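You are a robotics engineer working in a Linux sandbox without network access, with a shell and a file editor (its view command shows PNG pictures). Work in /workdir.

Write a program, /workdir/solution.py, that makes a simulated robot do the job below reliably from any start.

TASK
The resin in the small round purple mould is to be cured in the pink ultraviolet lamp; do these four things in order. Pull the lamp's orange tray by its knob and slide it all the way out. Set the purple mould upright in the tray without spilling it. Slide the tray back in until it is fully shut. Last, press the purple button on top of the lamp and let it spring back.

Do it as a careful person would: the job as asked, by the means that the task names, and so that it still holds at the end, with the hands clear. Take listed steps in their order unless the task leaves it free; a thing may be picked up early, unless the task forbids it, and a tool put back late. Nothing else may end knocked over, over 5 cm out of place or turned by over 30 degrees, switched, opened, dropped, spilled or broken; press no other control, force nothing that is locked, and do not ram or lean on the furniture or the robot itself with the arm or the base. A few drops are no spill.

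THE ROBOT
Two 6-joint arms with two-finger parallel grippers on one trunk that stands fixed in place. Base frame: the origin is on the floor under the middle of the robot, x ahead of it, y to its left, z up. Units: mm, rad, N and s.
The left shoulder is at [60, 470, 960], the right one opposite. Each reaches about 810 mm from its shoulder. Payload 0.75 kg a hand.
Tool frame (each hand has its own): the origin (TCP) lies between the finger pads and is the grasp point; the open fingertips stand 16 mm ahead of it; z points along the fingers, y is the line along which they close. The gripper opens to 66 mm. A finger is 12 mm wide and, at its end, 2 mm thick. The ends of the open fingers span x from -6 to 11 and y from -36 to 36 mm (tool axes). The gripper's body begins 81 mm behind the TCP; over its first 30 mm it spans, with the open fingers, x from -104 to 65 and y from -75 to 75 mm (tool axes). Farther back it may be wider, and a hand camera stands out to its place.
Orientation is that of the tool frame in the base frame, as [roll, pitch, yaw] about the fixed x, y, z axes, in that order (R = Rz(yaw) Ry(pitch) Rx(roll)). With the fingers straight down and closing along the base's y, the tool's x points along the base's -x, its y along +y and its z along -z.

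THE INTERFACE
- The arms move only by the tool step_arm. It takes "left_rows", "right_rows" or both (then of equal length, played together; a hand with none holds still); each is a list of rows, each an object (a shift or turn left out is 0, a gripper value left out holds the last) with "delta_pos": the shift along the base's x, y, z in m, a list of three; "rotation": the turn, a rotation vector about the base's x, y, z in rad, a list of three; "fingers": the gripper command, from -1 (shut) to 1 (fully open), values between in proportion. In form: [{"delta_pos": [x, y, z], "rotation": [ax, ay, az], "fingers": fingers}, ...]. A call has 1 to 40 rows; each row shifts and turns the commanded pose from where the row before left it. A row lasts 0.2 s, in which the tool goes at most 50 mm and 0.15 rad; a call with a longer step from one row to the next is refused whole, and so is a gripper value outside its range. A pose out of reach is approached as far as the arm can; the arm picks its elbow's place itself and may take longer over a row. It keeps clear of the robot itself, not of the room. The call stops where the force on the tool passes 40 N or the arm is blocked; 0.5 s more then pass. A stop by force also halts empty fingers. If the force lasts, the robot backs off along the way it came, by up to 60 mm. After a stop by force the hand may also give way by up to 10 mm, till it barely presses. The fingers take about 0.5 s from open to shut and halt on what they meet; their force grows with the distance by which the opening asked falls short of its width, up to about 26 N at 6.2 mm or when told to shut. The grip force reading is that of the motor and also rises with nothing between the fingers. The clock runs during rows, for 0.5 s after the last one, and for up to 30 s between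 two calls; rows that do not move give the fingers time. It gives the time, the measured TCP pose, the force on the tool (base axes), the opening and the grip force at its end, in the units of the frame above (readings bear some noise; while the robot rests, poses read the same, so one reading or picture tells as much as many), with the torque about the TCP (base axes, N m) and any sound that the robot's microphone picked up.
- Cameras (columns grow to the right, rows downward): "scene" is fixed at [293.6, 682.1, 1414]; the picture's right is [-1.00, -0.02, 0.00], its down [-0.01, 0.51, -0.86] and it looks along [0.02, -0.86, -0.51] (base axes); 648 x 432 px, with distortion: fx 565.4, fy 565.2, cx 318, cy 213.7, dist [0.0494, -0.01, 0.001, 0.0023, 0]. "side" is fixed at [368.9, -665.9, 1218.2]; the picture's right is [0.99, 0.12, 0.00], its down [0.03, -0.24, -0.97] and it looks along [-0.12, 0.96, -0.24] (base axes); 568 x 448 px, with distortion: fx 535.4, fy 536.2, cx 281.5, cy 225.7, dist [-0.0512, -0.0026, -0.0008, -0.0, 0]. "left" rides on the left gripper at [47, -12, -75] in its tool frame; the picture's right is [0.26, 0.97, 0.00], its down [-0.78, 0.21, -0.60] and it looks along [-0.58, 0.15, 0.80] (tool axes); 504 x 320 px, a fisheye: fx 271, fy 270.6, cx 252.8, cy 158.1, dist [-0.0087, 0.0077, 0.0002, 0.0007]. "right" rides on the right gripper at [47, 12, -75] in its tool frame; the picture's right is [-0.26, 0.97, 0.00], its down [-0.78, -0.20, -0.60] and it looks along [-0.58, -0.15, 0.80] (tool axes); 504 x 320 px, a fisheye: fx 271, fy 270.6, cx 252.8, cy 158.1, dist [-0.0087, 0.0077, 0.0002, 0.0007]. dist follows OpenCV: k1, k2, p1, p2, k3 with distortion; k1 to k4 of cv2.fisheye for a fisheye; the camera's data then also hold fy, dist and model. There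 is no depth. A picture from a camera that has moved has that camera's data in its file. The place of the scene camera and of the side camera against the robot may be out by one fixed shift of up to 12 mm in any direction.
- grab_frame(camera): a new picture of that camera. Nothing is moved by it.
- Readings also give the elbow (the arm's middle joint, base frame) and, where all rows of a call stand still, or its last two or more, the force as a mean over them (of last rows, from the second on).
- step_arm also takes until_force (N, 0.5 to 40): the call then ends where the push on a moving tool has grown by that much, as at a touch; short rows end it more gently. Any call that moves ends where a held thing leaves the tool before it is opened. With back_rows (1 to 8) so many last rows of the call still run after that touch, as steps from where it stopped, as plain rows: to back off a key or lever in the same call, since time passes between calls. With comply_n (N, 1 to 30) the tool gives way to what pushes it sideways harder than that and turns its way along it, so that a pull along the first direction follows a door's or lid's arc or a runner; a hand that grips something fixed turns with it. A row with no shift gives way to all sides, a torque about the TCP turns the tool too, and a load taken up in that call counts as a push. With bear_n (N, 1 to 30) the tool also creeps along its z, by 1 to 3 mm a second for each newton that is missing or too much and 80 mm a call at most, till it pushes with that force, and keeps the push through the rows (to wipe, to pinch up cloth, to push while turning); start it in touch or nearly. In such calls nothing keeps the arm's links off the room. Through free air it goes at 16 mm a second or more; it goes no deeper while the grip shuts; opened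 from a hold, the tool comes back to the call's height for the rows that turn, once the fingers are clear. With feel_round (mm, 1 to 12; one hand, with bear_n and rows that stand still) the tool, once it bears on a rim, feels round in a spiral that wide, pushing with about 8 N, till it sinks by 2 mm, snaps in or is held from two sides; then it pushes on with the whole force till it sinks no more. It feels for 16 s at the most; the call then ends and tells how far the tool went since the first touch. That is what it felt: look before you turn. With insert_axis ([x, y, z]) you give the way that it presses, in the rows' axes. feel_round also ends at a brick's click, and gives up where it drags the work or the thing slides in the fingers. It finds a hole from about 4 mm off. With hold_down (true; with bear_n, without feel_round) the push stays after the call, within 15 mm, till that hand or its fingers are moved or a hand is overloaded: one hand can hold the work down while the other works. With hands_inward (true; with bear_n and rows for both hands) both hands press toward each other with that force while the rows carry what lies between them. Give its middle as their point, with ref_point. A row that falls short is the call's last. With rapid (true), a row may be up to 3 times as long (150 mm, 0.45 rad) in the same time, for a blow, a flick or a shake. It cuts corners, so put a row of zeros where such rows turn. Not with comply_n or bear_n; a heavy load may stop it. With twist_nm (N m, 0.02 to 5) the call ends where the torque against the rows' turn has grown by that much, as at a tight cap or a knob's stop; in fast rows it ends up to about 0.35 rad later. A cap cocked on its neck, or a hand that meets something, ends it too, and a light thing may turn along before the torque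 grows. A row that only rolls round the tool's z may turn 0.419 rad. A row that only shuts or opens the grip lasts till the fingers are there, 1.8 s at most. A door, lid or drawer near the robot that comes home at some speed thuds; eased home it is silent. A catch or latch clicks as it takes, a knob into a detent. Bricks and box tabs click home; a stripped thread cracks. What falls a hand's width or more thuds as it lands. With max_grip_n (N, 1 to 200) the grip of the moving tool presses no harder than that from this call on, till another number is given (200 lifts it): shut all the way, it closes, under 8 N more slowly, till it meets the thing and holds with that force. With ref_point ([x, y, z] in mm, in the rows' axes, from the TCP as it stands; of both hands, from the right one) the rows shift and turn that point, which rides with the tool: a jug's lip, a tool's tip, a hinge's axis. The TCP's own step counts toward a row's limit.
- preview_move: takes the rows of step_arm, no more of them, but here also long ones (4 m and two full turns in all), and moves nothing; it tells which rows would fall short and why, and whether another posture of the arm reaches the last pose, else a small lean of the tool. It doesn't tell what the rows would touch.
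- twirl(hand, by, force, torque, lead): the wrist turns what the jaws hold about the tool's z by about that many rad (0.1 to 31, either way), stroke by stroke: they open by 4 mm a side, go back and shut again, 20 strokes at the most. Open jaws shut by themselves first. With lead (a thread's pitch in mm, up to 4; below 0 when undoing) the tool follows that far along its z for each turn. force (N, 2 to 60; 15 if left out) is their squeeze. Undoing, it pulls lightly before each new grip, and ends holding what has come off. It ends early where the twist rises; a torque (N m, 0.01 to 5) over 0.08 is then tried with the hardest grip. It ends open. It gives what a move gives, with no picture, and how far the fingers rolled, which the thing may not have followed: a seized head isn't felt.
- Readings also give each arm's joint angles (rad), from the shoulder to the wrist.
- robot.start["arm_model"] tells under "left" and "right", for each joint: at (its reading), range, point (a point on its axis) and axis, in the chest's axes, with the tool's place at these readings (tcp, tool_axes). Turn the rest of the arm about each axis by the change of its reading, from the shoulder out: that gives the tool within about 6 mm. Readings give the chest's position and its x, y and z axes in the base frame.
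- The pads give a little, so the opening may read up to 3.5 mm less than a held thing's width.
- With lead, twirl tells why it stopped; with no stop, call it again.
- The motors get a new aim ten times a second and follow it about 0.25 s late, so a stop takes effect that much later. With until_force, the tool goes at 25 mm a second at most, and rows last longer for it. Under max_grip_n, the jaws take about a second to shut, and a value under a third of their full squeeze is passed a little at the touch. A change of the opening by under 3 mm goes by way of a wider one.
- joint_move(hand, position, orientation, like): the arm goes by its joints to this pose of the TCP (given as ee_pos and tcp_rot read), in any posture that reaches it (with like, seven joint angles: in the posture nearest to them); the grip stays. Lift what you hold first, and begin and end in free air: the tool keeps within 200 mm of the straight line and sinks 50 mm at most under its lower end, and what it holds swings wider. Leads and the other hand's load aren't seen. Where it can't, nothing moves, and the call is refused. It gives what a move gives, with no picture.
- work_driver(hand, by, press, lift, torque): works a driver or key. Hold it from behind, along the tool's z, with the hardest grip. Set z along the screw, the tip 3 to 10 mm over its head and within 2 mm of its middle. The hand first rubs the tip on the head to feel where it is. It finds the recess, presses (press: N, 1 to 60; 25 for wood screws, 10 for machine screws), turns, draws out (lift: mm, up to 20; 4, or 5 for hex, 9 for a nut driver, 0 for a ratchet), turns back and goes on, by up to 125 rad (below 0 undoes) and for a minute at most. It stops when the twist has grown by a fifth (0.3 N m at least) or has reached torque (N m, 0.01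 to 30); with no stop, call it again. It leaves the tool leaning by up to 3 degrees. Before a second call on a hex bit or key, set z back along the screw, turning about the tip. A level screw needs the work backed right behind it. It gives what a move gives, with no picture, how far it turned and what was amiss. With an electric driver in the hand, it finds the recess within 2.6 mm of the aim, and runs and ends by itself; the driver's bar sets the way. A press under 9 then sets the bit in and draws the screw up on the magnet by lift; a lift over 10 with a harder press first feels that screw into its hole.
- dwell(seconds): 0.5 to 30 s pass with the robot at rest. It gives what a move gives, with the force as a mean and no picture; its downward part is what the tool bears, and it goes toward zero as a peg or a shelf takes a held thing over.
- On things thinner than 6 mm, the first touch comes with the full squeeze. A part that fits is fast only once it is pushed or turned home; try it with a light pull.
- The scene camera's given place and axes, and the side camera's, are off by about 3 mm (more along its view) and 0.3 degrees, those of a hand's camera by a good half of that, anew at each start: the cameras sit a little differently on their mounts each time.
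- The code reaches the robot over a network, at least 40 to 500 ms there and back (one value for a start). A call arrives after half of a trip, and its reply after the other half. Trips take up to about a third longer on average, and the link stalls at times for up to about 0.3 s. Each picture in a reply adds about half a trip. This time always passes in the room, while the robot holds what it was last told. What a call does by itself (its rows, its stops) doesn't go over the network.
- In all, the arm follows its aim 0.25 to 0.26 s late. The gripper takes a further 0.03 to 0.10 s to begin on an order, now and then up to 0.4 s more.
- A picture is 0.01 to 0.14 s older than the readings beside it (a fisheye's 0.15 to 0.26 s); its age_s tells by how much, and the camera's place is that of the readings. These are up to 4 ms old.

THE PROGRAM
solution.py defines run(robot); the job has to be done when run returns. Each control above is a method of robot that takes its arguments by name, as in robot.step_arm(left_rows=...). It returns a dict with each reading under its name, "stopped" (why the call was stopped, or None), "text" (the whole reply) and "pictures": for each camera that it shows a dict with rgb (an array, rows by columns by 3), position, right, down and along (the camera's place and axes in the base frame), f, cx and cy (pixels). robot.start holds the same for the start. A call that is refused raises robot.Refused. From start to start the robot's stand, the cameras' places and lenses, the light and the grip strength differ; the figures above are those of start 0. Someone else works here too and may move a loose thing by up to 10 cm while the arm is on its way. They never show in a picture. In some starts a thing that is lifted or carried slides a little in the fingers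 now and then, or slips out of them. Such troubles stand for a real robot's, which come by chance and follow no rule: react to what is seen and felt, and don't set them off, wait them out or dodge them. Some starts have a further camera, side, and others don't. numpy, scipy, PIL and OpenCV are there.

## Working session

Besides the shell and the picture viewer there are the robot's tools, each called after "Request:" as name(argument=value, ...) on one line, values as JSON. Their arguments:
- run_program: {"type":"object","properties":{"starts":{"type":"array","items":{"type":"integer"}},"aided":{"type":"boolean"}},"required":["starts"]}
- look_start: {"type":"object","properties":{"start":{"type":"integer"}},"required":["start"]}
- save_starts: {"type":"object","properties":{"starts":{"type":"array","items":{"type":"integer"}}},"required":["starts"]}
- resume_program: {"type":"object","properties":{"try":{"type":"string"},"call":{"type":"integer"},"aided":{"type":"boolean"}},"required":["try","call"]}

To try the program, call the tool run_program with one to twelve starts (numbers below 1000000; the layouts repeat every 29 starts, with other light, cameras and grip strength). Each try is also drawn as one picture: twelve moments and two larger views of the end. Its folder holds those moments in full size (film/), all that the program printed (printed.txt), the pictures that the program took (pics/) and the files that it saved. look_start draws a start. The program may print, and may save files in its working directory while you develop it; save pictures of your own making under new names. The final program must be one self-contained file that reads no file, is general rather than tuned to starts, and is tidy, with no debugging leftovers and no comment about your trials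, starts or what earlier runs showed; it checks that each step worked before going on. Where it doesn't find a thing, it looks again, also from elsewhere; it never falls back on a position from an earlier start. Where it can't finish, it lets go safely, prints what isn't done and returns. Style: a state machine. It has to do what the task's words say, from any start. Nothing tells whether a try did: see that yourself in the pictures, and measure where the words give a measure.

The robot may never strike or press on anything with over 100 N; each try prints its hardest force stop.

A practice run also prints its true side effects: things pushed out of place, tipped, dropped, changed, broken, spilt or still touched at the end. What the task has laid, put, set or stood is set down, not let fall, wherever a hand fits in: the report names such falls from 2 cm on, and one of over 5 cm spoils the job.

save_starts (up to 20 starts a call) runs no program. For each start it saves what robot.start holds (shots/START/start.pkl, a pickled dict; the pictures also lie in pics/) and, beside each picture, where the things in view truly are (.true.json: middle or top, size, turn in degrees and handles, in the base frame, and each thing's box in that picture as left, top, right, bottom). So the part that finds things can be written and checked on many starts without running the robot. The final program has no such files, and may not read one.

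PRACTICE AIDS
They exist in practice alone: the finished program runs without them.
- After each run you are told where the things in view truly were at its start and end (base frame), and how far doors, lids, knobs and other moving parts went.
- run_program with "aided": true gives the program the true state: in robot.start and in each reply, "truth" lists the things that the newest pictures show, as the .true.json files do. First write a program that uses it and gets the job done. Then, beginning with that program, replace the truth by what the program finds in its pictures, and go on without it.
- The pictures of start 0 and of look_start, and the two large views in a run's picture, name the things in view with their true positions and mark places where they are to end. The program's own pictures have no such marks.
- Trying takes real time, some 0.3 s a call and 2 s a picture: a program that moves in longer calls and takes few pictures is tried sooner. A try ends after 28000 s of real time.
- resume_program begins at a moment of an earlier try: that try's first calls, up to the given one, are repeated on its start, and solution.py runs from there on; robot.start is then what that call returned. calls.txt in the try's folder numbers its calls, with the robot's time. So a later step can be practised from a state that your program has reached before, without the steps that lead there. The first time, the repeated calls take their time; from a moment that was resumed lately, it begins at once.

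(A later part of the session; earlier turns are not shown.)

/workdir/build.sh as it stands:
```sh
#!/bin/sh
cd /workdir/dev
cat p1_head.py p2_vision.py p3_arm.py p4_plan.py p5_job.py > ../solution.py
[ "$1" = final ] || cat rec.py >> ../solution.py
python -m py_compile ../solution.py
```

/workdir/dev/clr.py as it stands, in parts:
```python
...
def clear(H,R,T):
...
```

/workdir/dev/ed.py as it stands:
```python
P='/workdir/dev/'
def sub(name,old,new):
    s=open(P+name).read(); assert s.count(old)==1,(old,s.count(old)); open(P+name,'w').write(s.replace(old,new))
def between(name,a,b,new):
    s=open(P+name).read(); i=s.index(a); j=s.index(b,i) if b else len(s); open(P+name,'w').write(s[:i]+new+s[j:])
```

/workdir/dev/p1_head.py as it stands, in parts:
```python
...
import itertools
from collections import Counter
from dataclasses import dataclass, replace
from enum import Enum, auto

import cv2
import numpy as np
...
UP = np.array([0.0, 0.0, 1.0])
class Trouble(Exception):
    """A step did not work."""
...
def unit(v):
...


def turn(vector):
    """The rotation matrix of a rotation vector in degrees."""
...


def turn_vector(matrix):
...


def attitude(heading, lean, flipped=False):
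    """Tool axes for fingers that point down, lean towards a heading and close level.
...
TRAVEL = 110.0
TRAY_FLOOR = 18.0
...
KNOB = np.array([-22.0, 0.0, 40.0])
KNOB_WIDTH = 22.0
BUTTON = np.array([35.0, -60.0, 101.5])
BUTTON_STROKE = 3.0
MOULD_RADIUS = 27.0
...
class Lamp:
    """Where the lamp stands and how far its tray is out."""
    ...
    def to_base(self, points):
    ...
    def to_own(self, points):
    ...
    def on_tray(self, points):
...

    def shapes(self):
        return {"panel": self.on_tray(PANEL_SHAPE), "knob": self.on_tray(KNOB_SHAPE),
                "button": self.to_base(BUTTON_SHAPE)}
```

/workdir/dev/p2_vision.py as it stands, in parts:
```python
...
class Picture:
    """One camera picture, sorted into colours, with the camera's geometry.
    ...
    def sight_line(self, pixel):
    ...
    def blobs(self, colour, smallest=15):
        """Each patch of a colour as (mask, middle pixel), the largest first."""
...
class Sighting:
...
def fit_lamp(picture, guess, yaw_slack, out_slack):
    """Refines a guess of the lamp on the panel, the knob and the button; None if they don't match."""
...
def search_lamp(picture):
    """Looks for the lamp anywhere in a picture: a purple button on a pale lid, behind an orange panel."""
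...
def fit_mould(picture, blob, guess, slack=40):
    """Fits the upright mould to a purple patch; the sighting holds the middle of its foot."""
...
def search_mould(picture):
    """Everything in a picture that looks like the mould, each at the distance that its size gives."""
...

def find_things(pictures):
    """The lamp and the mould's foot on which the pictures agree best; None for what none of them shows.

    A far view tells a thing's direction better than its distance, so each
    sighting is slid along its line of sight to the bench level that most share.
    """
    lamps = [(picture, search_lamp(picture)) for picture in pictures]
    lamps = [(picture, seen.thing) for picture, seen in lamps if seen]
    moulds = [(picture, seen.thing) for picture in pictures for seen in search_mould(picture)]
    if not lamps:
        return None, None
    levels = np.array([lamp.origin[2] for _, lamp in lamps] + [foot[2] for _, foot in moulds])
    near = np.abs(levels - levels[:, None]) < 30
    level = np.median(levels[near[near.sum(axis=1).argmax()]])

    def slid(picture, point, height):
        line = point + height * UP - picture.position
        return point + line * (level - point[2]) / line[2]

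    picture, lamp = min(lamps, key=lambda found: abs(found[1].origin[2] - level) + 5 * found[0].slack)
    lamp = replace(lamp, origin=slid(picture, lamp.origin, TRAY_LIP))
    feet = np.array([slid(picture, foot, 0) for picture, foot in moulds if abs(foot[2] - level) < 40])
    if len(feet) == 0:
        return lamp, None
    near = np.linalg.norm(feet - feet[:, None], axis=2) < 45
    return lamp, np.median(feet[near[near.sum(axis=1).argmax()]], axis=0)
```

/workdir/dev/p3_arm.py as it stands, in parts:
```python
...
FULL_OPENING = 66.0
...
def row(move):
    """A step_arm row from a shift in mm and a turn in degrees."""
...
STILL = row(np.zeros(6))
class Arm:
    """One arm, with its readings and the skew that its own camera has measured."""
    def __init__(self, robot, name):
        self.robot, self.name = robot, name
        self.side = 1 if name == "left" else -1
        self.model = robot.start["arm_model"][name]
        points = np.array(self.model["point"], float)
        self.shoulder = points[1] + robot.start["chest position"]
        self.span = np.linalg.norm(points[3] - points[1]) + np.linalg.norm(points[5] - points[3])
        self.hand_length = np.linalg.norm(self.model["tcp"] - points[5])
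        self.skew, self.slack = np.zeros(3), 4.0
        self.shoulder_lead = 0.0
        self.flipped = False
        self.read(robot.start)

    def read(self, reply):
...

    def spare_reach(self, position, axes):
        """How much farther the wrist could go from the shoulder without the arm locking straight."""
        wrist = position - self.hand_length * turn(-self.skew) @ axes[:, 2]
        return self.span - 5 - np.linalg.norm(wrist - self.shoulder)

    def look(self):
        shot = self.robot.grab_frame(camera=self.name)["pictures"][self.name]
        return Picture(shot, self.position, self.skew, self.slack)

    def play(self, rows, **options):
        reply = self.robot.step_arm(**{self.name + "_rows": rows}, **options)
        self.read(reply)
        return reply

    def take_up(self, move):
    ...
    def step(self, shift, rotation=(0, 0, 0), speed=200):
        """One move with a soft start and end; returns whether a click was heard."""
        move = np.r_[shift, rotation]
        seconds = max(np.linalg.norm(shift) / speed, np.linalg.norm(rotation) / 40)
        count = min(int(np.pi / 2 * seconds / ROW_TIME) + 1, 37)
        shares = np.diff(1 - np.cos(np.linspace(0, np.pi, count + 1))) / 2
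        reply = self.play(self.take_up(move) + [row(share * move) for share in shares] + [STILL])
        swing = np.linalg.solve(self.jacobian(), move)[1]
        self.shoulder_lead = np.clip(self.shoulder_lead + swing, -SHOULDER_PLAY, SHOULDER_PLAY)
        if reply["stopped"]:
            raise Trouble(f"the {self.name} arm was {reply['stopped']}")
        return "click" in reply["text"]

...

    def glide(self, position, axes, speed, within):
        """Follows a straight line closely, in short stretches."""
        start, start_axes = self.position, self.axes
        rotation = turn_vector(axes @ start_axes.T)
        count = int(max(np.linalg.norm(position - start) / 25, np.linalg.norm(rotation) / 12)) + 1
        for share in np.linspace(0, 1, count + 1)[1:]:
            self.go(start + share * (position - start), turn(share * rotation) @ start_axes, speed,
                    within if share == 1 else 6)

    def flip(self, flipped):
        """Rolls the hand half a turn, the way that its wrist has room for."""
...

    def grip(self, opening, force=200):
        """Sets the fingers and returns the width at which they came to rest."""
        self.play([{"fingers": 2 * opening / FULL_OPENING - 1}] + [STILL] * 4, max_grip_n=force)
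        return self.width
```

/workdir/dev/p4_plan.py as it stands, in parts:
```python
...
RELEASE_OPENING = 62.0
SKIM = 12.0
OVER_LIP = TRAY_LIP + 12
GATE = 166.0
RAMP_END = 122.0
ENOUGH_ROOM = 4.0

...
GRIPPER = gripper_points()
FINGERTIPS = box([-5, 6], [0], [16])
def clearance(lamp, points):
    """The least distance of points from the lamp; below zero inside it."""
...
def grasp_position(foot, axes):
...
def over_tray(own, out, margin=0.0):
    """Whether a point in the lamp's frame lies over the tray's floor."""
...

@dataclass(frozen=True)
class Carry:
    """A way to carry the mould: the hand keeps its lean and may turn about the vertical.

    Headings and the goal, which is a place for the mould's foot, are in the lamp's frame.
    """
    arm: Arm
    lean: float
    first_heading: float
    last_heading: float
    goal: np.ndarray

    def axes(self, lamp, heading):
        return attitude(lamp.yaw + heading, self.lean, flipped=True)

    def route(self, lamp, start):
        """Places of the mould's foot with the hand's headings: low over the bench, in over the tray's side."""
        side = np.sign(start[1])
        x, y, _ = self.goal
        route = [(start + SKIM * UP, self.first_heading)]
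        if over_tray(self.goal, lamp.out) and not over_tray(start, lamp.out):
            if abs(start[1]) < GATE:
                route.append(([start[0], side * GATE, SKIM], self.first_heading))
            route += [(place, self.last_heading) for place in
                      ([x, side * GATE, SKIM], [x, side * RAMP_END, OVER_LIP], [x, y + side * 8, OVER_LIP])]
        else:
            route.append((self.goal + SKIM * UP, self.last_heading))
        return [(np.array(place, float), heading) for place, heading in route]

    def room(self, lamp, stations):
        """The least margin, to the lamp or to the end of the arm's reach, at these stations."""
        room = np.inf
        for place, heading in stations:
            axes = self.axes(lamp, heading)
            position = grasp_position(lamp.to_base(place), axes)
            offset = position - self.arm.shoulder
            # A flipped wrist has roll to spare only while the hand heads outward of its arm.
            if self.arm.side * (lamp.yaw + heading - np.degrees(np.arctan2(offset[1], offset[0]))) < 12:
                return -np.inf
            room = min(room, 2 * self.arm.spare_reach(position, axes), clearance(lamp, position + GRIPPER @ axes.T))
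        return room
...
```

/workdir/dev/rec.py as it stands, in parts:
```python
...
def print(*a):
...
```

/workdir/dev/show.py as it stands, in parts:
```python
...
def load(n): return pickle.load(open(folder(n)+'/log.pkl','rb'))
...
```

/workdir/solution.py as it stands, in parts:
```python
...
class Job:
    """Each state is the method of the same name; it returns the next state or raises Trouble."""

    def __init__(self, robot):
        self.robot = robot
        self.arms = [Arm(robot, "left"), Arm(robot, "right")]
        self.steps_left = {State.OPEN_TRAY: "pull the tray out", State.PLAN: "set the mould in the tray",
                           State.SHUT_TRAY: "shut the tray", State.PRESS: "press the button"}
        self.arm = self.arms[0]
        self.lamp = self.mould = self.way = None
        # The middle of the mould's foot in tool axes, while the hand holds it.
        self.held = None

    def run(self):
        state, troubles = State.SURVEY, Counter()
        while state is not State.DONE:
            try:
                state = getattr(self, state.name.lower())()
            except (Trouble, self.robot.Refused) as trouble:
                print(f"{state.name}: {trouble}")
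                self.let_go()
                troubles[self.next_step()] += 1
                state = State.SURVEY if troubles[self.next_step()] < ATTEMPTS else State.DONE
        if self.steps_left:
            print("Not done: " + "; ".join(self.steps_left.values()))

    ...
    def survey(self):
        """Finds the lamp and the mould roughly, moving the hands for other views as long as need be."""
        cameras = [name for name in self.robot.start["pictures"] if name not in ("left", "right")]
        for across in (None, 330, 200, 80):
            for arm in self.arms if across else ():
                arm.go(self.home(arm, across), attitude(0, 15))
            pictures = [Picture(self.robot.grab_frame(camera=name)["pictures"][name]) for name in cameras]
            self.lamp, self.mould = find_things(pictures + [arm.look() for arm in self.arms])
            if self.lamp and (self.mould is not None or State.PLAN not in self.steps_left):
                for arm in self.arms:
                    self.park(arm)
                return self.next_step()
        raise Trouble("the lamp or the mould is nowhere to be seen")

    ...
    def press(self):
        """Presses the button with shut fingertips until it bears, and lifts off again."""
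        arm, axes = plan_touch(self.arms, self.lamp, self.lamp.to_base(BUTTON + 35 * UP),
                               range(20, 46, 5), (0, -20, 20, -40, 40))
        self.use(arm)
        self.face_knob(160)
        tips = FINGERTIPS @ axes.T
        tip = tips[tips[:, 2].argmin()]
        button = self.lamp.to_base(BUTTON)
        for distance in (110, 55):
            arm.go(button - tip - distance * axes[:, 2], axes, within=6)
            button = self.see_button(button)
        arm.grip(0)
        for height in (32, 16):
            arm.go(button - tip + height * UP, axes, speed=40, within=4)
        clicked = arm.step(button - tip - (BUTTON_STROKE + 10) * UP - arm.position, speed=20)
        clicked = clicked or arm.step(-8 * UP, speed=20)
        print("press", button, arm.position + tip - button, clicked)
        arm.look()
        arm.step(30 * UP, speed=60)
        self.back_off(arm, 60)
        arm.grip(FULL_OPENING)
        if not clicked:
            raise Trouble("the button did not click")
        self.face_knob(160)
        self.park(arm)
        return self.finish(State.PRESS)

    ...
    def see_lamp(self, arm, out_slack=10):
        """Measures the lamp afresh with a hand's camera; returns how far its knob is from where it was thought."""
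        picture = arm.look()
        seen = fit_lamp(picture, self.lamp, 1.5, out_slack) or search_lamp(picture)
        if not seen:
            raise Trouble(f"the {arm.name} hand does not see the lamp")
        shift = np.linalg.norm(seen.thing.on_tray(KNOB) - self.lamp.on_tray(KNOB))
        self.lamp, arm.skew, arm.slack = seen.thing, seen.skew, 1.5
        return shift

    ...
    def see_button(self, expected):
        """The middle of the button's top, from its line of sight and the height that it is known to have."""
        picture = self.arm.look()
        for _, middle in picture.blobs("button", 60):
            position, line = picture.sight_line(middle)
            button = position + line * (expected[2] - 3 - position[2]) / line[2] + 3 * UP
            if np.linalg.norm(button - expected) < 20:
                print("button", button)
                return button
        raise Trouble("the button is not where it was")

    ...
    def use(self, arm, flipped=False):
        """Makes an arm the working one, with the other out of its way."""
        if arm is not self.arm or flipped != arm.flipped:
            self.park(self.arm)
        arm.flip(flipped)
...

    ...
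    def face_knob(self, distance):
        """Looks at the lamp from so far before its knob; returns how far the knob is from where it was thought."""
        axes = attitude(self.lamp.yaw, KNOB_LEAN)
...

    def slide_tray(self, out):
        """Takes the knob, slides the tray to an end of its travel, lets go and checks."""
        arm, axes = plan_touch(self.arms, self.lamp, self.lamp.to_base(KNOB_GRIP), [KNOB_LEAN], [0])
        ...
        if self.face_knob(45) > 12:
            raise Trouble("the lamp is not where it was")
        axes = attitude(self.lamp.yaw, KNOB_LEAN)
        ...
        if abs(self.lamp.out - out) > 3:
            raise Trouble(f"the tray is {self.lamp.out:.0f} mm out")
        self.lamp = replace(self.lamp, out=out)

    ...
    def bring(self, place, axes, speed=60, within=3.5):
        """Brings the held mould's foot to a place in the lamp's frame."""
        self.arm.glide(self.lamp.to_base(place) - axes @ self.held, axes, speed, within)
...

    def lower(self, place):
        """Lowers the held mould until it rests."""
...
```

```bash
cd /workdir && mkdir -p dev/v1 && cp dev/p[1-5]_*.py dev/v1/ && cat > /tmp/e1.py <<'E'
exec(open('/workdir/dev/ed.py').read())
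sub('p1_head.py','from collections import Counter\n','from collections import Counter\nfrom contextlib import suppress\n')
sub('p1_head.py','''    def shapes(self):''','''    def at_end(self, out):
        """The same lamp with its panel where it is and its tray taken to be at this end of its travel."""
        return Lamp(self.to_base([out - self.out, 0, 0]), self.yaw, out)

    def shapes(self):''')
sub('p2_vision.py','def find_things(pictures):','def find_things(pictures, level=None):')
sub('p2_vision.py','''    sighting is slid along its line of sight to the bench level that most share.
''','''    sighting is slid along its line of sight to the bench's level: the one given,
    or else the one that most sightings share.
''')
sub('p2_vision.py','''    levels = np.array([lamp.origin[2] for _, lamp in lamps] + [foot[2] for _, foot in moulds])
    near = np.abs(levels - levels[:, None]) < 30
    level = np.median(levels[near[near.sum(axis=1).argmax()]])
''','''    if level is None:
        level = consensus([lamp.origin[2:] for _, lamp in lamps] + [foot[2:] for _, foot in moulds], 30)[0]
''')
between('p2_vision.py','    feet = np.array([slid',None,'''    feet = [slid(picture, foot, 0) for picture, foot in moulds if abs(foot[2] - level) < 40]
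    return lamp, consensus(feet, 45) if feet else None


''')
sub('p2_vision.py','def find_things(','''def consensus(points, radius):
    """The median of the largest cluster of points."""
    points = np.array(points)
    near = np.linalg.norm(points - points[:, None], axis=2) < radius
    return np.median(points[near[near.sum(axis=1).argmax()]], axis=0)


def find_things(''')

# ---- arm
sub('p3_arm.py','''        self.flipped = False
        self.read(''','''        self.flipped = False
        self.held_width = 0.0
        self.read(''')
between('p3_arm.py','    def spare_reach(','    def look(','''    def spare_reach(self, position, axes):
        """How much farther the wrist could go from the shoulder without the arm locking straight."""
        wrist = position - self.hand_length * turn(-self.skew) @ axes[:, 2]
        return self.span - 5 - np.linalg.norm(wrist - self.shoulder)

    def can_flip(self, position, heading):
        """A flipped wrist has roll to spare only while the hand heads outward of its arm."""
        x, y, _ = position - self.shoulder
        return self.side * (heading - np.degrees(np.arctan2(y, x))) > 12

    def inward(self, position):
        return unit((self.shoulder - position) * [1, 1, 0])

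''')
between('p3_arm.py','        if reply["stopped"]:','    def glide(','''        if self.width < self.held_width - 8:
            self.held_width = 0.0
            raise Trouble(f"the {self.name} hand has lost its hold")
        if "stretched" in reply["text"]:
            self.play([row(np.r_[20 * self.inward(self.position), 0, 0, 0])])
        elif reply["stopped"]:
            self.shoulder_lead = 0.0
        return "click" in reply["text"]

    def go(self, position, axes, speed=200, within=35):
        """Moves to a pose, and again for what the joints lag, until the hand is near enough.

        Friction alone can trip the force stop of a far-stretched arm, so a move is judged by where it ends.
        """
        for _ in range(4):
            rotation = turn_vector(axes @ self.axes.T)
            self.step(position - self.position, rotation * (np.linalg.norm(rotation) > 1.5), speed)
            miss = np.linalg.norm(position - self.position)
            if miss < within:
                return
        if miss > within + 10:
            raise Trouble(f"the {self.name} hand stays {miss:.0f} mm short")

    def stand_off(self, point, axes, distance, speed=200, within=8):
        """Goes to so far behind a point along the fingers, or nearer the shoulder if that would stretch the arm."""
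        position = point - distance * axes[:, 2]
        lacking = min(distance / 3, 35) - self.spare_reach(position, axes)
        self.go(position + max(lacking, 0) * self.inward(position), axes, speed, within)

    def back_off(self, distance):
        self.stand_off(self.position, self.axes, distance, speed=100, within=25)

''')
between('p3_arm.py','    def grip(',None,'''    def set_fingers(self, opening, force=200):
        self.held_width = 0.0
        self.play([{"fingers": 2 * opening / FULL_OPENING - 1}] + [STILL] * 4, max_grip_n=force)

    def clasp(self, name, width, force=200):
        """Shuts the fingers on a thing of known width; from then on every move checks that they keep it."""
        self.set_fingers(0, force)
        if abs(self.width - width) > 6:
            raise Trouble(f"the fingers shut to {self.width:.0f} mm, not on the {name}")
        self.held_width = self.width


''')

# ---- planning
sub('p4_plan.py','GATE = 166.0','GATE = 155.0')
sub('p4_plan.py','ENOUGH_ROOM = 4.0','AMPLE_ROOM = 14.0\nENOUGH_ROOM = 3.0\nLEAST_ROOM = -4.0')
between('p4_plan.py','@dataclass(frozen=True)\nclass Carry',None,'''@dataclass(frozen=True)
class Carry:
    """A way to carry the mould: the hand keeps its lean and may turn about the vertical.

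    Headings, start and goal, which are places of the mould's foot, are in the lamp's frame.
    """
    arm: Arm
    lamp: Lamp
    lean: float
    first_heading: float
    last_heading: float
    start: np.ndarray
    goal: np.ndarray

    def axes(self, heading):
        return attitude(self.lamp.yaw + heading, self.lean, flipped=True)

    def route(self):
        """Places of the mould's foot with the hand's headings: low over the bench, in over the tray's side."""
        first, last, side = self.first_heading, self.last_heading, np.sign(self.start[1])
        x, y, _ = self.goal
        route = [(self.start + SKIM * UP, first)]
        if over_tray(self.goal, self.lamp.out) and not over_tray(self.start, self.lamp.out):
            if abs(self.start[1]) < GATE:
                route.append(([self.start[0], side * GATE, SKIM], first))
            route += [([x, side * GATE, SKIM], (first + last) / 2), ([x, side * RAMP_END, OVER_LIP], last),
                      ([x, y + side * 4, OVER_LIP], last)]
        else:
            route.append((self.goal + SKIM * UP, last))
        return [(np.array(place, float), heading) for place, heading in route]

    def room_at(self, stations):
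        """The least margin, to the lamp or to the end of the arm's reach, at these stations."""
        room = np.inf
        for place, heading in stations:
            axes = self.axes(heading)
            position = grasp_position(self.lamp.to_base(place), axes)
            if not self.arm.can_flip(position, self.lamp.yaw + heading):
                return -np.inf
            room = min(room, self.arm.spare_reach(position, axes) / 2.5,
                       clearance(self.lamp, position + GRIPPER @ axes.T))
        return room

    @cached_property
    def room(self):
        stations = [(self.start, self.first_heading), *self.route(), (self.goal, self.last_heading)]
        halves = [((a + b) / 2, (g + h) / 2) for (a, g), (b, h) in zip(stations, stations[1:])]
        return self.room_at(stations + halves)


def plan_carry(arms, favourite, lamp, start, goals):
    """The carry to one of the goals that leaves most room; a near tie goes to the favourite arm."""
    def merit(carry, room):
        twist = abs(carry.first_heading) + abs(carry.last_heading) + carry.lean
        return min(room, AMPLE_ROOM) - 0.02 * twist + 2 * (carry.arm is favourite)

    def merit_at_goal(carry):
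        return merit(carry, carry.room_at([(carry.goal + rise * UP, carry.last_heading) for rise in (0, 20)]))

    options = []
    for arm, lean in itertools.product(arms, range(10, 41, 5)):
        ending = max((Carry(arm, lamp, lean, heading, heading, start, goal)
                      for heading in range(-20, 21, 5) for goal in goals), key=merit_at_goal)
        options += [replace(ending, first_heading=heading) for heading in range(-60, 61, 10)]
    return max(options, key=lambda carry: merit(carry, carry.room))


def tray_goals(side):
    return [np.array([x, side * y, TRAY_FLOOR]) for x in range(-59, -40, 3) for y in (20, 37)]


def waiting_place(side):
    """A place on the bench that is beside the tray's way and within reach of both arms."""
    return np.array([-TRAVEL, side * (GATE + 15), 0.0])


def plan_press(arms, lamp):
    """The arm and flipped tool axes that reach the button with the least lean that leaves reach to spare."""
    point = lamp.to_base(BUTTON + 30 * UP)
    options = [(arm, attitude(lamp.yaw + heading, lean, flipped=True))
               for lean in range(25, 46, 5) for heading in (0, -10, 10, -20, 20, -30, 30)
               for arm in arms if arm.can_flip(point, lamp.yaw + heading)]
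    return max(options, key=lambda option: min(option[0].spare_reach(point, option[1]), 45))


''')
sub('p1_head.py','from enum import Enum, auto\n','from enum import Enum, auto\nfrom functools import cached_property\n')
E
python /tmp/e1.py && cat > dev/p5_job.py <<'E'
# ------------------------------------------------------------- state machine

KNOB_LEAN = 35
KNOB_GRIP = KNOB + [-3, 0, 3]
OVERTRAVEL = 5.0
MOST_VISITS = 12


class State(Enum):
    SURVEY = auto()
    OPEN_TRAY = auto()
    PLAN = auto()
    PICK = auto()
    CARRY = auto()
    SET_DOWN = auto()
    SHUT_TRAY = auto()
    PRESS = auto()
    DONE = auto()


# The job's steps in their order, each under the state with which it begins.
STEPS = {State.OPEN_TRAY: "pull the tray out", State.PLAN: "set the mould in the tray",
         State.SHUT_TRAY: "shut the tray", State.PRESS: "press the button"}


class Job:
    """Each state is the method of the same name; it returns the next state or raises Trouble."""

    def __init__(self, robot):
        self.robot = robot
        self.arms = [Arm(robot, "left"), Arm(robot, "right")]
        self.arm = self.arms[0]
        self.done = set()
        self.lamp = self.mould = self.way = None
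        # The arm whose camera measured the lamp last, and the bench's level as it saw it.
        self.viewer = self.level = None
        # The middle of the mould's foot in tool axes, while the hand holds it.
        self.held = None

    def run(self):
        state, visits = State.SURVEY, Counter()
        while state is not State.DONE and visits[state] < MOST_VISITS:
            visits[state] += 1
            try:
                state = getattr(self, state.name.lower())()
            except (Trouble, self.robot.Refused) as trouble:
                print(f"{state.name}: {trouble}")
                self.let_go()
                state = State.SURVEY
        self.let_go()
        left = [words for step, words in STEPS.items() if step not in self.done]
        print("Not done: " + "; ".join(left) if left else "All four steps are done.")

    def next_step(self):
        return next((step for step in STEPS if step not in self.done), State.DONE)

    def finish(self, step):
        self.done.add(step)
        return self.next_step()

    # States

    def survey(self):
        """Finds the lamp and the mould roughly, moving the hands for other views as long as need be."""
        cameras = [name for name in self.robot.start["pictures"] if name not in ("left", "right")]
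        self.viewer = None
        for across in (None, 300, 430, 190):
            for arm in self.arms if across else ():
                self.park(arm, across)
            pictures = [Picture(self.robot.grab_frame(camera=name)["pictures"][name]) for name in cameras]
            lamp, mould = find_things(pictures + [arm.look() for arm in self.arms], self.level)
            self.lamp, self.mould = lamp or self.lamp, self.mould if mould is None else mould
            if lamp and (mould is not None or State.PLAN in self.done):
                break
        for arm in self.arms:
            self.park(arm)
        if self.lamp is None or self.mould is None:
            raise Trouble("the lamp or the mould is nowhere to be seen")
        return self.next_step()

    def open_tray(self):
        place = self.mould_place()
        if abs(place[1]) < RAMP_END and -TRAVEL - 60 < place[0] < -self.lamp.out:
            return State.PLAN
        self.slide_tray(TRAVEL)
        return self.finish(State.OPEN_TRAY)

    def plan(self):
        """Chooses arm and way for the mould: into the tray if that can be done, else to a better place first."""
        start = self.mould_place()
        side = np.copysign(1, start[1])
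        self.way = None
        if State.OPEN_TRAY in self.done:
            self.way = plan_carry(self.arms, self.viewer, self.lamp, start, tray_goals(side))
        if self.way is None or (self.way.room < ENOUGH_ROOM and start[2] == 0
                                and np.linalg.norm(start - waiting_place(side)) > 45):
            self.way = plan_carry(self.arms, self.viewer, self.lamp, start, [waiting_place(side)])
        if self.way.arm is self.viewer:
            return State.PICK
        self.use(self.way.arm)
        self.face_knob(160)
        self.face_knob(70)
        if self.lamp.out < TRAVEL - 5:
            self.done.discard(State.OPEN_TRAY)
        return self.next_step()

    def pick(self):
        """Comes up to the mould in stages, looking at each, and plans anew if it is not where it was thought."""
        arm = self.use(self.way.arm, flipped=True)
        axes = self.way.axes(self.way.first_heading)
        for distance, tolerance in ((120, 15), (45, 12), (0, 5)):
            if distance:
                arm.stand_off(grasp_position(self.mould, axes), axes, distance, within=6)
            else:
                arm.glide(grasp_position(self.mould, axes), axes, speed=60, within=2.5)
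            shift = self.see_mould()
            if self.mould_in_tray() or shift > tolerance:
                arm.back_off(120 - distance)
                return self.finish(State.PLAN) if self.mould_in_tray() else State.PLAN
            if self.way.room < LEAST_ROOM:
                raise Trouble("there is no room to carry the mould")
        arm.clasp("mould", 2 * MOULD_RADIUS)
        self.held = (self.mould - arm.position) @ arm.axes * [1, 0, 1]
        self.see_held()
        return State.CARRY

    def carry(self):
        first_hold = self.held
        self.way = replace(self.way, start=self.mould_place())
        for place, heading in self.way.route():
            self.bring(place, self.way.axes(heading))
            self.see_held()
            if np.linalg.norm(self.held - first_hold) > 7:
                raise Trouble("the mould has slid in the fingers")
        return State.SET_DOWN

    def set_down(self):
        self.put_down(self.way.goal)
        self.see_mould()
        return self.finish(State.PLAN) if self.mould_in_tray() else self.next_step()

    def shut_tray(self):
        self.slide_tray(0.0)
        return self.finish(State.SHUT_TRAY)

    def press(self):
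        """Presses the button from above with shut fingertips until it clicks, and lifts off again."""
        arm, axes = plan_press(self.arms, self.lamp)
        if arm is not self.viewer:
            self.use(arm)
            self.face_knob(160)
            self.face_knob(70)
        if self.lamp.out > 5:
            self.done.discard(State.SHUT_TRAY)
            return self.next_step()
        self.use(arm, flipped=True)
        tips = FINGERTIPS @ axes.T
        tip = tips[tips[:, 2].argmin()]
        button = self.lamp.to_base(BUTTON)
        for distance in (60, 0):
            arm.stand_off(button - tip + 32 * UP, axes, distance, within=5)
            button = self.see_button(button)
        arm.set_fingers(0)
        arm.go(button - tip + 16 * UP, axes, speed=40, within=4)
        clicked = arm.step(button - tip - (BUTTON_STROKE + 13) * UP - arm.position, speed=20)
        clicked = clicked or arm.step(-10 * UP, speed=20)
        arm.step(45 * UP, speed=80)
        if not clicked:
            raise Trouble("the button did not click")
        return self.finish(State.PRESS)

    # Looking

    def see_lamp(self):
        """Measures the lamp with the working hand's camera; returns how far its knob is from where it was thought."""
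        arm = self.arm
        picture = arm.look()
        seen = fit_lamp(picture, self.lamp, 1.5, 10)
        if not seen or not {"panel", "knob"} <= seen.parts:
            seen = search_lamp(picture)
        if not seen:
            raise Trouble(f"the {arm.name} hand does not see the lamp")
        lamp = seen.thing
        shift = np.linalg.norm(lamp.on_tray(KNOB) - self.lamp.on_tray(KNOB))
        self.lamp = lamp.at_end(0.0) if lamp.out < 2.5 else lamp.at_end(TRAVEL) if lamp.out > TRAVEL - 3 else lamp
        self.viewer, self.level = arm, lamp.origin[2]
        arm.skew, arm.slack = seen.skew, 1.5
        return shift

    def see_mould(self):
        """Measures the mould with the working hand's camera; returns how far it is from where it was thought."""
        feet = [seen.thing for seen in search_mould(self.arm.look())
                if -15 < seen.thing[2] - self.level < TRAY_FLOOR + 15]
        if not feet:
            raise Trouble(f"the {self.arm.name} hand does not see the mould")
        before, self.mould = self.mould, min(feet, key=lambda foot: np.linalg.norm(foot - self.mould))
        return np.linalg.norm(self.mould - before)

    def see_held(self):
        """Measures where the mould sits between the fingers."""
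        arm = self.arm
        picture = arm.look()
        for blob, _ in picture.blobs("mould", 1000):
            seen = fit_mould(picture, blob, self.held_foot())
            if seen and np.linalg.norm(seen.thing - self.held_foot()) < 25:
                self.held = (seen.thing - arm.position) @ arm.axes
                return
        raise Trouble("the mould does not sit well in the fingers")

    def see_button(self, expected):
        """The middle of the button's top, from its line of sight and the height that it is known to have."""
        picture = self.arm.look()
        for _, middle in picture.blobs("button", 100):
            position, line = picture.sight_line(middle)
            button = position + line * (expected[2] - position[2]) / line[2]
            if np.linalg.norm(button - expected) < 25:
                return button
        raise Trouble("the button is not where it was")

    def mould_place(self):
        """Where the mould stands in the lamp's frame, on the tray's floor or on the bench."""
        x, y, _ = own = self.lamp.to_own(self.mould)
        return np.array([x, y, TRAY_FLOOR if over_tray(own, self.lamp.out) else 0.0])

    def mould_in_tray(self):
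        own = self.lamp.to_own(self.mould)
        return over_tray(own, self.lamp.out, MOULD_RADIUS - 5) and abs(own[2] - TRAY_FLOOR) < 9

    def held_foot(self):
        return self.arm.position + self.arm.axes @ self.held

    # Moving

    def park(self, arm, across=300):
        """Takes a hand up and aside, from where its camera overlooks the bench."""
        position = np.array([230, arm.side * across, arm.shoulder[2] + 150])
        if np.linalg.norm(position - arm.position) > 40:
            arm.go(position, attitude(-25 * arm.side, 25, arm.flipped))
        arm.flip(False)

    def use(self, arm, flipped=False):
        """Makes an arm the working one, with the other out of its way."""
        if arm is not self.arm or flipped != arm.flipped:
            self.park(self.arm)
        arm.flip(flipped)
        self.arm = arm
        return arm

    def face_knob(self, distance):
        """Looks at the lamp from so far before its knob; returns how far the knob is from where it was thought."""
        self.arm.stand_off(self.lamp.on_tray(KNOB_GRIP), attitude(self.lamp.yaw, KNOB_LEAN), distance)
        return self.see_lamp()

    def slide_tray(self, out):
        """Takes the knob, slides the tray to an end of its travel, lets go and checks."""
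        knob, axes = self.lamp.to_base(KNOB_GRIP), attitude(self.lamp.yaw, KNOB_LEAN)
        arm = self.use(max(self.arms, key=lambda a: min(a.spare_reach(knob, axes), 30)))
        self.face_knob(160)
        self.face_knob(110)
        if self.face_knob(45) > 12:
            raise Trouble("the lamp is not where it was")
        arm.glide(self.lamp.on_tray(KNOB_GRIP), attitude(self.lamp.yaw, KNOB_LEAN), speed=60, within=2.5)
        arm.clasp("knob", KNOB_WIDTH, force=20)
        way = self.lamp.axes[:, 0] * (-1 if out else 1)
        end = arm.position @ way + abs(out - self.lamp.out) + OVERTRAVEL
        # The last stretch goes slowly, so that the tray meets its stop without a jolt.
        for short, speed in ((60, 35), (18, 35), (0, 6), (0, 6)):
            ahead = end - short - arm.position @ way
            if ahead > 1.5:
                arm.step(way * ahead, speed=speed)
        arm.set_fingers(FULL_OPENING)
        self.lamp = replace(self.lamp, out=out)
        arm.back_off(100)
        self.see_lamp()
        if self.lamp.out != out:
            raise Trouble(f"the tray is {self.lamp.out:.0f} mm out")

    def bring(self, place, axes, speed=60, within=3.5):
        """Brings the held mould's foot to a place in the lamp's frame."""
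        self.arm.glide(self.lamp.to_base(place) - axes @ self.held, axes, speed, within)

    def put_down(self, place):
        """Lowers the held mould until it rests, opens the fingers and lifts them clear."""
        arm = self.arm
        self.bring(place + 7 * UP, arm.axes, speed=30, within=5)
        for _ in range(2):
            height = self.lamp.to_own(self.held_foot())[2] - place[2]
            if height > 3:
                arm.step(-(height + 4) * UP, speed=10)
        self.mould, self.held = self.held_foot(), None
        arm.set_fingers(RELEASE_OPENING)
        arm.glide(arm.position + 40 * unit(UP - arm.axes[:, 2]), arm.axes, speed=60, within=5)
        arm.back_off(60)
        arm.set_fingers(FULL_OPENING)

    def leave_mould(self):
        """Sets the held mould down at the nearest place where it can stand."""
        own = self.lamp.to_own(self.held_foot())
        if over_tray(own, self.lamp.out):
            place = self.way.goal
        else:
            place = np.array([own[0], np.copysign(max(abs(own[1]), GATE), own[1]), 0.0])
        self.bring(np.r_[place[:2], own[2]], self.arm.axes)
        self.put_down(place)

    def let_go(self):
        """Leaves whatever the working hand has and takes the hand away, as far as that can be done."""
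        arm, mishaps = self.arm, (Trouble, self.robot.Refused)
        with suppress(*mishaps):
            if self.held is not None and arm.held_width:
                self.leave_mould()
        with suppress(*mishaps):
            if self.held is not None:
                self.mould, self.held = self.held_foot(), None
                if not arm.held_width:
                    arm.step(30 * UP, speed=60)
            arm.set_fingers(FULL_OPENING)
            if arm.position[2] < arm.shoulder[2] + 80:
                arm.back_off(80)
        with suppress(*mishaps):
            self.park(arm)


def run(robot):
    Job(robot).run()
E
cat >> dev/rec.py <<'E'
_pc = plan_carry
def plan_carry(arms, fav, lamp, start, goals):
    c = _pc(arms, fav, lamp, start, goals)
    print("plan", c.arm.name, c.lean, c.first_heading, c.last_heading, start, c.goal, round(c.room, 1)); return c
def _after(name, what):
    f = getattr(Job, name)
    def g(self, *a, **k):
        r = f(self, *a, **k); print(*what(self, r)); return r
    setattr(Job, name, g)
_after("see_held", lambda j, r: ("held", j.held, j.arm.width))
_after("see_button", lambda j, r: ("button", r, r - j.lamp.to_base(BUTTON)))
_after("see_mould", lambda j, r: ("mould", j.lamp.to_own(j.mould), round(r, 1)))
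E
./build.sh && cat > /tmp/t3.py <<'E'
import time,pickle
exec(''.join(open(f'/workdir/dev/{p}.py').read() for p in('p1_head','p2_vision','p3_arm','p4_plan')))
np.set_printoptions(precision=1,suppress=True,linewidth=200)
class R: start=pickle.load(open('/workdir/shots/0/start.pkl','rb'))
arms=[Arm(R,'left'),Arm(R,'right')]
for name,O in[('A',(465,120)),('C',(515,70)),('B',(515,20)),('C+',(523,78))]:
    lamp=Lamp(np.array([*O,860.]),0,110)
    for d in [(0,0),(0,30),(0,-100),(0,80),(60,-60),(70,70),(-40,-60)]:
        t=time.time(); s=np.array([-110+d[0],-200+d[1],0.]); c=plan_carry(arms,arms[0],lamp,s,tray_goals(-1)); t=time.time()-t
        x=''
        if c.room<3: b=plan_carry(arms,arms[0],lamp,s,[waiting_place(-1)]); x=('relay',b.arm.name,b.lean,b.first_heading,b.last_heading,round(b.room,1))
        print(name,d,c.arm.name,c.lean,c.first_heading,c.last_heading,c.goal,round(c.room,1),'%.1fs'%t,*x)
    a,ax=plan_press(arms,lamp); print(a.name,np.degrees(np.arccos(-ax[2,2])).round(),np.degrees(np.arctan2(ax[1,2],ax[0,2])).round(),a.spare_reach(lamp.to_base(BUTTON+30*UP),ax))
E
python /tmp/t3.py
```

```text
A (0, 0) left 30 -20 0 [-41. -20.  18.] 15.2 2.3s
A (0, 30) left 30 -10 0 [-41. -20.  18.] 12.3 1.9s
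A (0, -100) left 40 -50 0 [-41. -20.  18.] 3.4 2.1s
A (0, 80) left 20 10 0 [-53. -20.  18.] -0.8 2.4s relay left 25 40 -5 6.5
A (60, -60) left 40 -40 0 [-41. -20.  18.] 5.1 1.9s
A (70, 70) left 30 10 0 [-41. -20.  18.] 2.5 2.5s relay right 40 30 0 9.8
A (-40, -60) left 35 -40 0 [-41. -20.  18.] 11.9 2.7s
left 30.0 -20.0 50.48061377882186
C (0, 0) right 35 0 5 [-44. -37.  18.] 3.8 2.6s
C (0, 30) right 35 0 5 [-44. -37.  18.] 3.8 2.5s
C (0, -100) right 35 0 5 [-44. -37.  18.] 3.8 1.9s
C (0, 80) right 25 30 20 [-44. -37.  18.] 2.2 2.2s relay right 20 30 0 2.6
C (60, -60) right 35 0 5 [-44. -37.  18.] 3.8 2.1s
C (70, 70) right 35 20 5 [-44. -37.  18.] 3.8 2.4s
C (-40, -60) right 35 0 5 [-44. -37.  18.] 3.8 2.0s
left 45.0 -30.0 38.10747763714221
B (0, 0) right 30 0 5 [-41. -20.  18.] 12.1 2.1s
B (0, 30) right 30 0 5 [-41. -20.  18.] 12.1 2.0s
B (0, -100) right 30 0 5 [-41. -20.  18.] 12.1 1.9s
B (0, 80) right 20 30 20 [-44. -20.  18.] 2.6 2.3s relay right 20 30 0 2.6
B (60, -60) right 30 0 5 [-41. -20.  18.] 12.1 2.1s
B (70, 70) right 35 20 0 [-41. -20.  18.] 6.8 2.6s
B (-40, -60) right 30 0 5 [-41. -20.  18.] 12.1 2.6s
right 45.0 20.0 50.32552218350736
C+ (0, 0) right 35 0 10 [-41. -37.  18.] 3.3 2.4s
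C+ (0, 30) right 35 0 10 [-41. -37.  18.] 3.3 2.7s
C+ (0, -100) right 35 0 10 [-41. -37.  18.] 3.3 2.8s
C+ (0, 80) right 30 30 15 [-41. -37.  18.] 1.8 3.0s relay right 20 30 0 2.6
C+ (60, -60) right 35 0 10 [-41. -37.  18.] 3.3 2.7s
C+ (70, 70) right 30 10 15 [-41. -37.  18.] 3.1 2.8s
C+ (-40, -60) right 35 0 10 [-41. -37.  18.] 3.3 2.8s
left 45.0 -30.0 38.303574660844106
```

```bash
cd /workdir && cat > /tmp/e2.py <<'E'
exec(open('/workdir/dev/ed.py').read())
sub('p4_plan.py','''    options = []
    for arm, lean in itertools.product(arms, range(10, 41, 5)):''','''    def merit_in_all(carry):
        return merit(carry, carry.room) + 0.2 * min(carry.room_at([(carry.start, carry.first_heading)]), 24)

    options = []
    for arm, lean in itertools.product(arms, range(10, 41, 5)):''')
sub('p4_plan.py','return max(options, key=lambda carry: merit(carry, carry.room))','return max(options, key=merit_in_all)')
E
python /tmp/e2.py && ./build.sh && python /tmp/t3.py | grep '(0, 0)'
```

```text
A (0, 0) left 30 -30 0 [-41. -20.  18.] 15.8 2.3s
C (0, 0) right 35 0 5 [-44. -37.  18.] 3.8 2.5s
B (0, 0) right 30 0 5 [-41. -20.  18.] 12.1 2.3s
C+ (0, 0) right 35 0 10 [-41. -37.  18.] 3.3 2.5s
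```

Request:
run_program(starts=[9,13,14,15])

```text
start 9: the program ran to its end; ended at 445 s after 242 calls; force stops 0; side effects: none; picture: runs/010_start9/film.png
truly, at the start (base frame, mm): ultraviolet lamp drawer middle [481.0, 120.0, 884.0], slid to 30.0 (shut 0.0, open 110.0); charm mould middle [355.0, -80.0, 869.0], turned -90.0 degrees; ultraviolet lamp tray top [490.0, 120.0, 876.0], turned -90.0 degrees; ultraviolet lamp key middle [500.0, 60.0, 958.0], slid to -0.0 (shut 0.0, open 3.0); curing cabinet dial middle [401.0, 370.0, 940.0], turned to 0.0 degrees (shut 0.0, open 90.0); coaster mould middle [355.0, 285.0, 871.0], turned -90.0 degrees; lid middle [360.0, -340.0, 973.0], turned -90.0 degrees; ultraviolet lamp middle [540.0, 120.0, 907.0], turned -90.0 degrees; bottle warmer dial middle [441.0, -262.0, 891.0], turned to 0.0 degrees (shut 0.0, open 90.0); ultraviolet resin bottle middle [360.0, -340.0, 919.0], turned -90.0 degrees; bottle warmer middle [530.0, -200.0, 902.0], turned -90.0 degrees; curing cabinet door middle [403.0, 533.0, 974.0], turned to 0.0 degrees (shut 0.0, open 105.0); curing cabinet middle [540.0, 500.0, 970.0], turned -90.0 degrees
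truly, at the end (base frame, mm): ultraviolet lamp drawer middle [399.0, 119.0, 884.0], slid to 108.2 (shut 0.0, open 110.0); charm mould middle [422.0, 100.0, 887.0], turned -40.0 degrees; ultraviolet lamp tray top [408.0, 119.0, 876.0], turned -90.0 degrees; ultraviolet lamp key middle [497.0, 60.0, 958.0], slid to -0.0 (shut 0.0, open 3.0); lid middle [360.0, -340.0, 973.0], turned -90.0 degrees; curing cabinet dial middle [401.0, 370.0, 940.0], turned to 0.0 degrees (shut 0.0, open 90.0); ultraviolet resin bottle middle [360.0, -340.0, 919.0], turned -90.0 degrees; coaster mould middle [355.0, 285.0, 871.0], turned -90.0 degrees; bottle warmer dial middle [441.0, -262.0, 891.0], turned to 0.0 degrees (shut 0.0, open 90.0); curing cabinet door middle [403.0, 533.0, 974.0], turned to 0.0 degrees (shut 0.0, open 105.0); curing cabinet middle [540.0, 500.0, 970.0], turned -90.0 degrees; bottle warmer middle [530.0, -200.0, 902.0], turned -90.0 degrees; resin pump middle [597.0, -490.0, 1096.0], slid to -0.0 (shut 0.0, open 30.0); ultraviolet lamp middle [537.0, 120.0, 907.0], turned -90.0 degrees
truly, parts that move: ultraviolet lamp drawer slides from 0 (shut) to 110 (open) mm: 30 at the start, 29.7 to 110 on the way, 108.2 at the end; ultraviolet lamp key slides from 0 (shut) to 3 (open) mm: -0 at the start, -0 to -0 on the way, -0 at the end; curing cabinet dial turns from 0 (shut) to 90 (open) degrees: 0 at the start, 0 to 0 on the way, 0 at the end; bottle warmer dial turns from 0 (shut) to 90 (open) degrees: 0 at the start, 0 to 0 on the way, 0 at the end; curing cabinet door turns from 0 (shut) to 105 (open) degrees: 0 at the start, 0 to 0 on the way, 0 at the end; resin pump slides from 0 (shut) to 30 (open) mm: -0 at the start, -0 to -0 on the way, -0 at the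 end
CARRY: the mould does not sit well in the fingers
PICK: the right hand does not see the mould
PICK: the right hand does not see the mould
PICK: the right hand does not see the mould
PICK: the right hand does not see the mould
PICK: the right hand does not see the mould
Not done: set the mould in the tray; shut the tray; press the button

start 13: the program ran to its end; ended at 224 s after 113 calls; force stops 0; side effects: none; picture: runs/010_start13/film.png
truly, at the start (base frame, mm): ultraviolet lamp drawer middle [531.0, 20.0, 884.0], slid to 30.0 (shut 0.0, open 110.0); charm mould middle [405.0, -180.0, 869.0], turned -90.0 degrees; ultraviolet lamp tray top [540.0, 20.0, 876.0], turned -90.0 degrees; ultraviolet lamp key middle [550.0, -40.0, 958.0], slid to -0.0 (shut 0.0, open 3.0); coaster mould middle [405.0, 185.0, 871.0], turned -90.0 degrees; curing cabinet dial middle [451.0, 270.0, 940.0], turned to 0.0 degrees (shut 0.0, open 90.0); lid middle [410.0, -440.0, 973.0], turned -90.0 degrees; bottle warmer dial middle [491.0, -362.0, 891.0], turned to 0.0 degrees (shut 0.0, open 90.0); ultraviolet resin bottle middle [410.0, -440.0, 919.0], turned -90.0 degrees; bottle warmer middle [580.0, -300.0, 902.0], turned -90.0 degrees; ultraviolet lamp middle [590.0, 20.0, 907.0], turned -90.0 degrees; curing cabinet door middle [453.0, 433.0, 974.0], turned to 0.0 degrees (shut 0.0, open 105.0); curing cabinet middle [590.0, 400.0, 970.0], turned -90.0 degrees
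truly, at the end (base frame, mm): ultraviolet lamp drawer middle [563.0, 20.0, 884.0], slid to 0.0 (shut 0.0, open 110.0); charm mould middle [586.0, -2.0, 887.0], turned -93.0 degrees; ultraviolet lamp key middle [552.0, -40.0, 958.0], slid to -0.0 (shut 0.0, open 3.0); lid middle [410.0, -440.0, 973.0], turned -90.0 degrees; curing cabinet dial middle [451.0, 270.0, 940.0], turned to 0.0 degrees (shut 0.0, open 90.0); curing cabinet door middle [453.0, 433.0, 974.0], turned to 0.0 degrees (shut 0.0, open 105.0); ultraviolet resin bottle middle [410.0, -440.0, 919.0], turned -90.0 degrees; coaster mould middle [405.0, 185.0, 871.0], turned -90.0 degrees; bottle warmer dial middle [491.0, -362.0, 891.0], turned to 0.0 degrees (shut 0.0, open 90.0); curing cabinet middle [590.0, 400.0, 970.0], turned -90.0 degrees; bottle warmer middle [580.0, -300.0, 902.0], turned -90.0 degrees
truly, parts that move: ultraviolet lamp drawer slides from 0 (shut) to 110 (open) mm: 30 at the start, -0 to 110 on the way, 0 at the end; ultraviolet lamp key slides from 0 (shut) to 3 (open) mm: -0 at the start, -0 to 3 on the way, -0 at the end; curing cabinet dial turns from 0 (shut) to 90 (open) degrees: 0 at the start, 0 to 0 on the way, 0 at the end; bottle warmer dial turns from 0 (shut) to 90 (open) degrees: 0 at the start, 0 to 0 on the way, 0 at the end; curing cabinet door turns from 0 (shut) to 105 (open) degrees: 0 at the start, 0 to 0 on the way, 0 at the end

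start 14: the program ran to its end; ended at 213 s after 112 calls; force stops 0; side effects: none; picture: runs/010_start14/film.png
truly, at the start (base frame, mm): ultraviolet lamp drawer middle [531.0, 70.0, 884.0], slid to 30.0 (shut 0.0, open 110.0); charm mould middle [405.0, -130.0, 869.0], turned -90.0 degrees; ultraviolet lamp tray top [540.0, 70.0, 876.0], turned -90.0 degrees; ultraviolet lamp key middle [550.0, 10.0, 958.0], slid to -0.0 (shut 0.0, open 3.0); coaster mould middle [405.0, 235.0, 871.0], turned -90.0 degrees; curing cabinet dial middle [451.0, 320.0, 940.0], turned to 0.0 degrees (shut 0.0, open 90.0); lid middle [410.0, -390.0, 973.0], turned -90.0 degrees; bottle warmer dial middle [491.0, -312.0, 891.0], turned to 0.0 degrees (shut 0.0, open 90.0); ultraviolet resin bottle middle [410.0, -390.0, 919.0], turned -90.0 degrees; bottle warmer middle [580.0, -250.0, 902.0], turned -90.0 degrees; ultraviolet lamp middle [590.0, 70.0, 907.0], turned -90.0 degrees; curing cabinet door middle [453.0, 483.0, 974.0], turned to 0.0 degrees (shut 0.0, open 105.0)
truly, at the end (base frame, mm): ultraviolet lamp drawer middle [560.0, 68.0, 884.0], slid to 0.0 (shut 0.0, open 110.0); charm mould middle [582.0, 31.0, 887.0], turned -88.0 degrees; ultraviolet lamp key middle [550.0, 8.0, 958.0], slid to -0.0 (shut 0.0, open 3.0); lid middle [410.0, -390.0, 973.0], turned -90.0 degrees; curing cabinet dial middle [451.0, 320.0, 940.0], turned to 0.0 degrees (shut 0.0, open 90.0); ultraviolet resin bottle middle [410.0, -390.0, 919.0], turned -90.0 degrees; coaster mould middle [405.0, 235.0, 871.0], turned -90.0 degrees; curing cabinet door middle [453.0, 483.0, 974.0], turned to 0.0 degrees (shut 0.0, open 105.0); bottle warmer dial middle [491.0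, -312.0, 891.0], turned to 0.0 degrees (shut 0.0, open 90.0); curing cabinet middle [590.0, 450.0, 970.0], turned -90.0 degrees; bottle warmer middle [580.0, -250.0, 902.0], turned -90.0 degrees
truly, parts that move: ultraviolet lamp drawer slides from 0 (shut) to 110 (open) mm: 30 at the start, -0 to 110 on the way, 0 at the end; ultraviolet lamp key slides from 0 (shut) to 3 (open) mm: -0 at the start, -0 to 3 on the way, -0 at the end; curing cabinet dial turns from 0 (shut) to 90 (open) degrees: 0 at the start, 0 to 0 on the way, 0 at the end; bottle warmer dial turns from 0 (shut) to 90 (open) degrees: 0 at the start, 0 to 0 on the way, 0 at the end; curing cabinet door turns from 0 (shut) to 105 (open) degrees: 0 at the start, 0 to 0 on the way, 0 at the end

start 15: the program ran to its end; ended at 194 s after 102 calls; force stops 0; side effects: none; picture: runs/010_start15/film.png
truly, at the start (base frame, mm): ultraviolet lamp drawer middle [481.0, 120.0, 884.0], slid to 30.0 (shut 0.0, open 110.0); charm mould middle [355.0, -80.0, 869.0], turned -90.0 degrees; ultraviolet lamp tray top [490.0, 120.0, 876.0], turned -90.0 degrees; ultraviolet lamp key middle [500.0, 60.0, 958.0], slid to -0.0 (shut 0.0, open 3.0); curing cabinet dial middle [401.0, 370.0, 940.0], turned to 0.0 degrees (shut 0.0, open 90.0); coaster mould middle [355.0, 285.0, 871.0], turned -90.0 degrees; lid middle [360.0, -340.0, 973.0], turned -90.0 degrees; ultraviolet lamp middle [540.0, 120.0, 907.0], turned -90.0 degrees; bottle warmer dial middle [441.0, -262.0, 891.0], turned to 0.0 degrees (shut 0.0, open 90.0); ultraviolet resin bottle middle [360.0, -340.0, 919.0], turned -90.0 degrees; bottle warmer middle [530.0, -200.0, 902.0], turned -90.0 degrees; curing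 cabinet door middle [403.0, 533.0, 974.0], turned to 0.0 degrees (shut 0.0, open 105.0); curing cabinet middle [540.0, 500.0, 970.0], turned -90.0 degrees
truly, at the end (base frame, mm): ultraviolet lamp drawer middle [514.0, 121.0, 884.0], slid to 0.0 (shut 0.0, open 110.0); charm mould middle [539.0, 105.0, 887.0], turned -51.0 degrees; ultraviolet lamp key middle [502.0, 61.0, 958.0], slid to -0.0 (shut 0.0, open 3.0); lid middle [360.0, -340.0, 973.0], turned -90.0 degrees; ultraviolet resin bottle middle [360.0, -340.0, 919.0], turned -90.0 degrees; curing cabinet dial middle [401.0, 370.0, 940.0], turned to 0.0 degrees (shut 0.0, open 90.0); coaster mould middle [355.0, 285.0, 871.0], turned -90.0 degrees; bottle warmer dial middle [441.0, -262.0, 891.0], turned to 0.0 degrees (shut 0.0, open 90.0); curing cabinet door middle [403.0, 533.0, 974.0], turned to 0.0 degrees (shut 0.0, open 105.0); bottle warmer middle [530.0, -200.0, 902.0], turned -90.0 degrees; curing cabinet middle [540.0, 500.0, 970.0], turned -90.0 degrees; resin pump middle [597.0, -490.0, 1096.0], slid to -0.0 (shut 0.0, open 30.0); ultraviolet lamp middle [543.0, 120.0, 907.0], turned -91.0 degrees
truly, parts that move: ultraviolet lamp drawer slides from 0 (shut) to 110 (open) mm: 30 at the start, -0 to 110 on the way, 0 at the end; ultraviolet lamp key slides from 0 (shut) to 3 (open) mm: -0 at the start, -0 to 3 on the way, -0 at the end; curing cabinet dial turns from 0 (shut) to 90 (open) degrees: 0 at the start, 0 to 0 on the way, 0 at the end; bottle warmer dial turns from 0 (shut) to 90 (open) degrees: 0 at the start, 0 to 0 on the way, 0 at the end; curing cabinet door turns from 0 (shut) to 105 (open) degrees: 0 at the start, 0 to 0 on the way, 0 at the end; resin pump slides from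 0 (shut) to 30 (open) mm: -0 at the start, -0 to -0 on the way, -0 at the end
```

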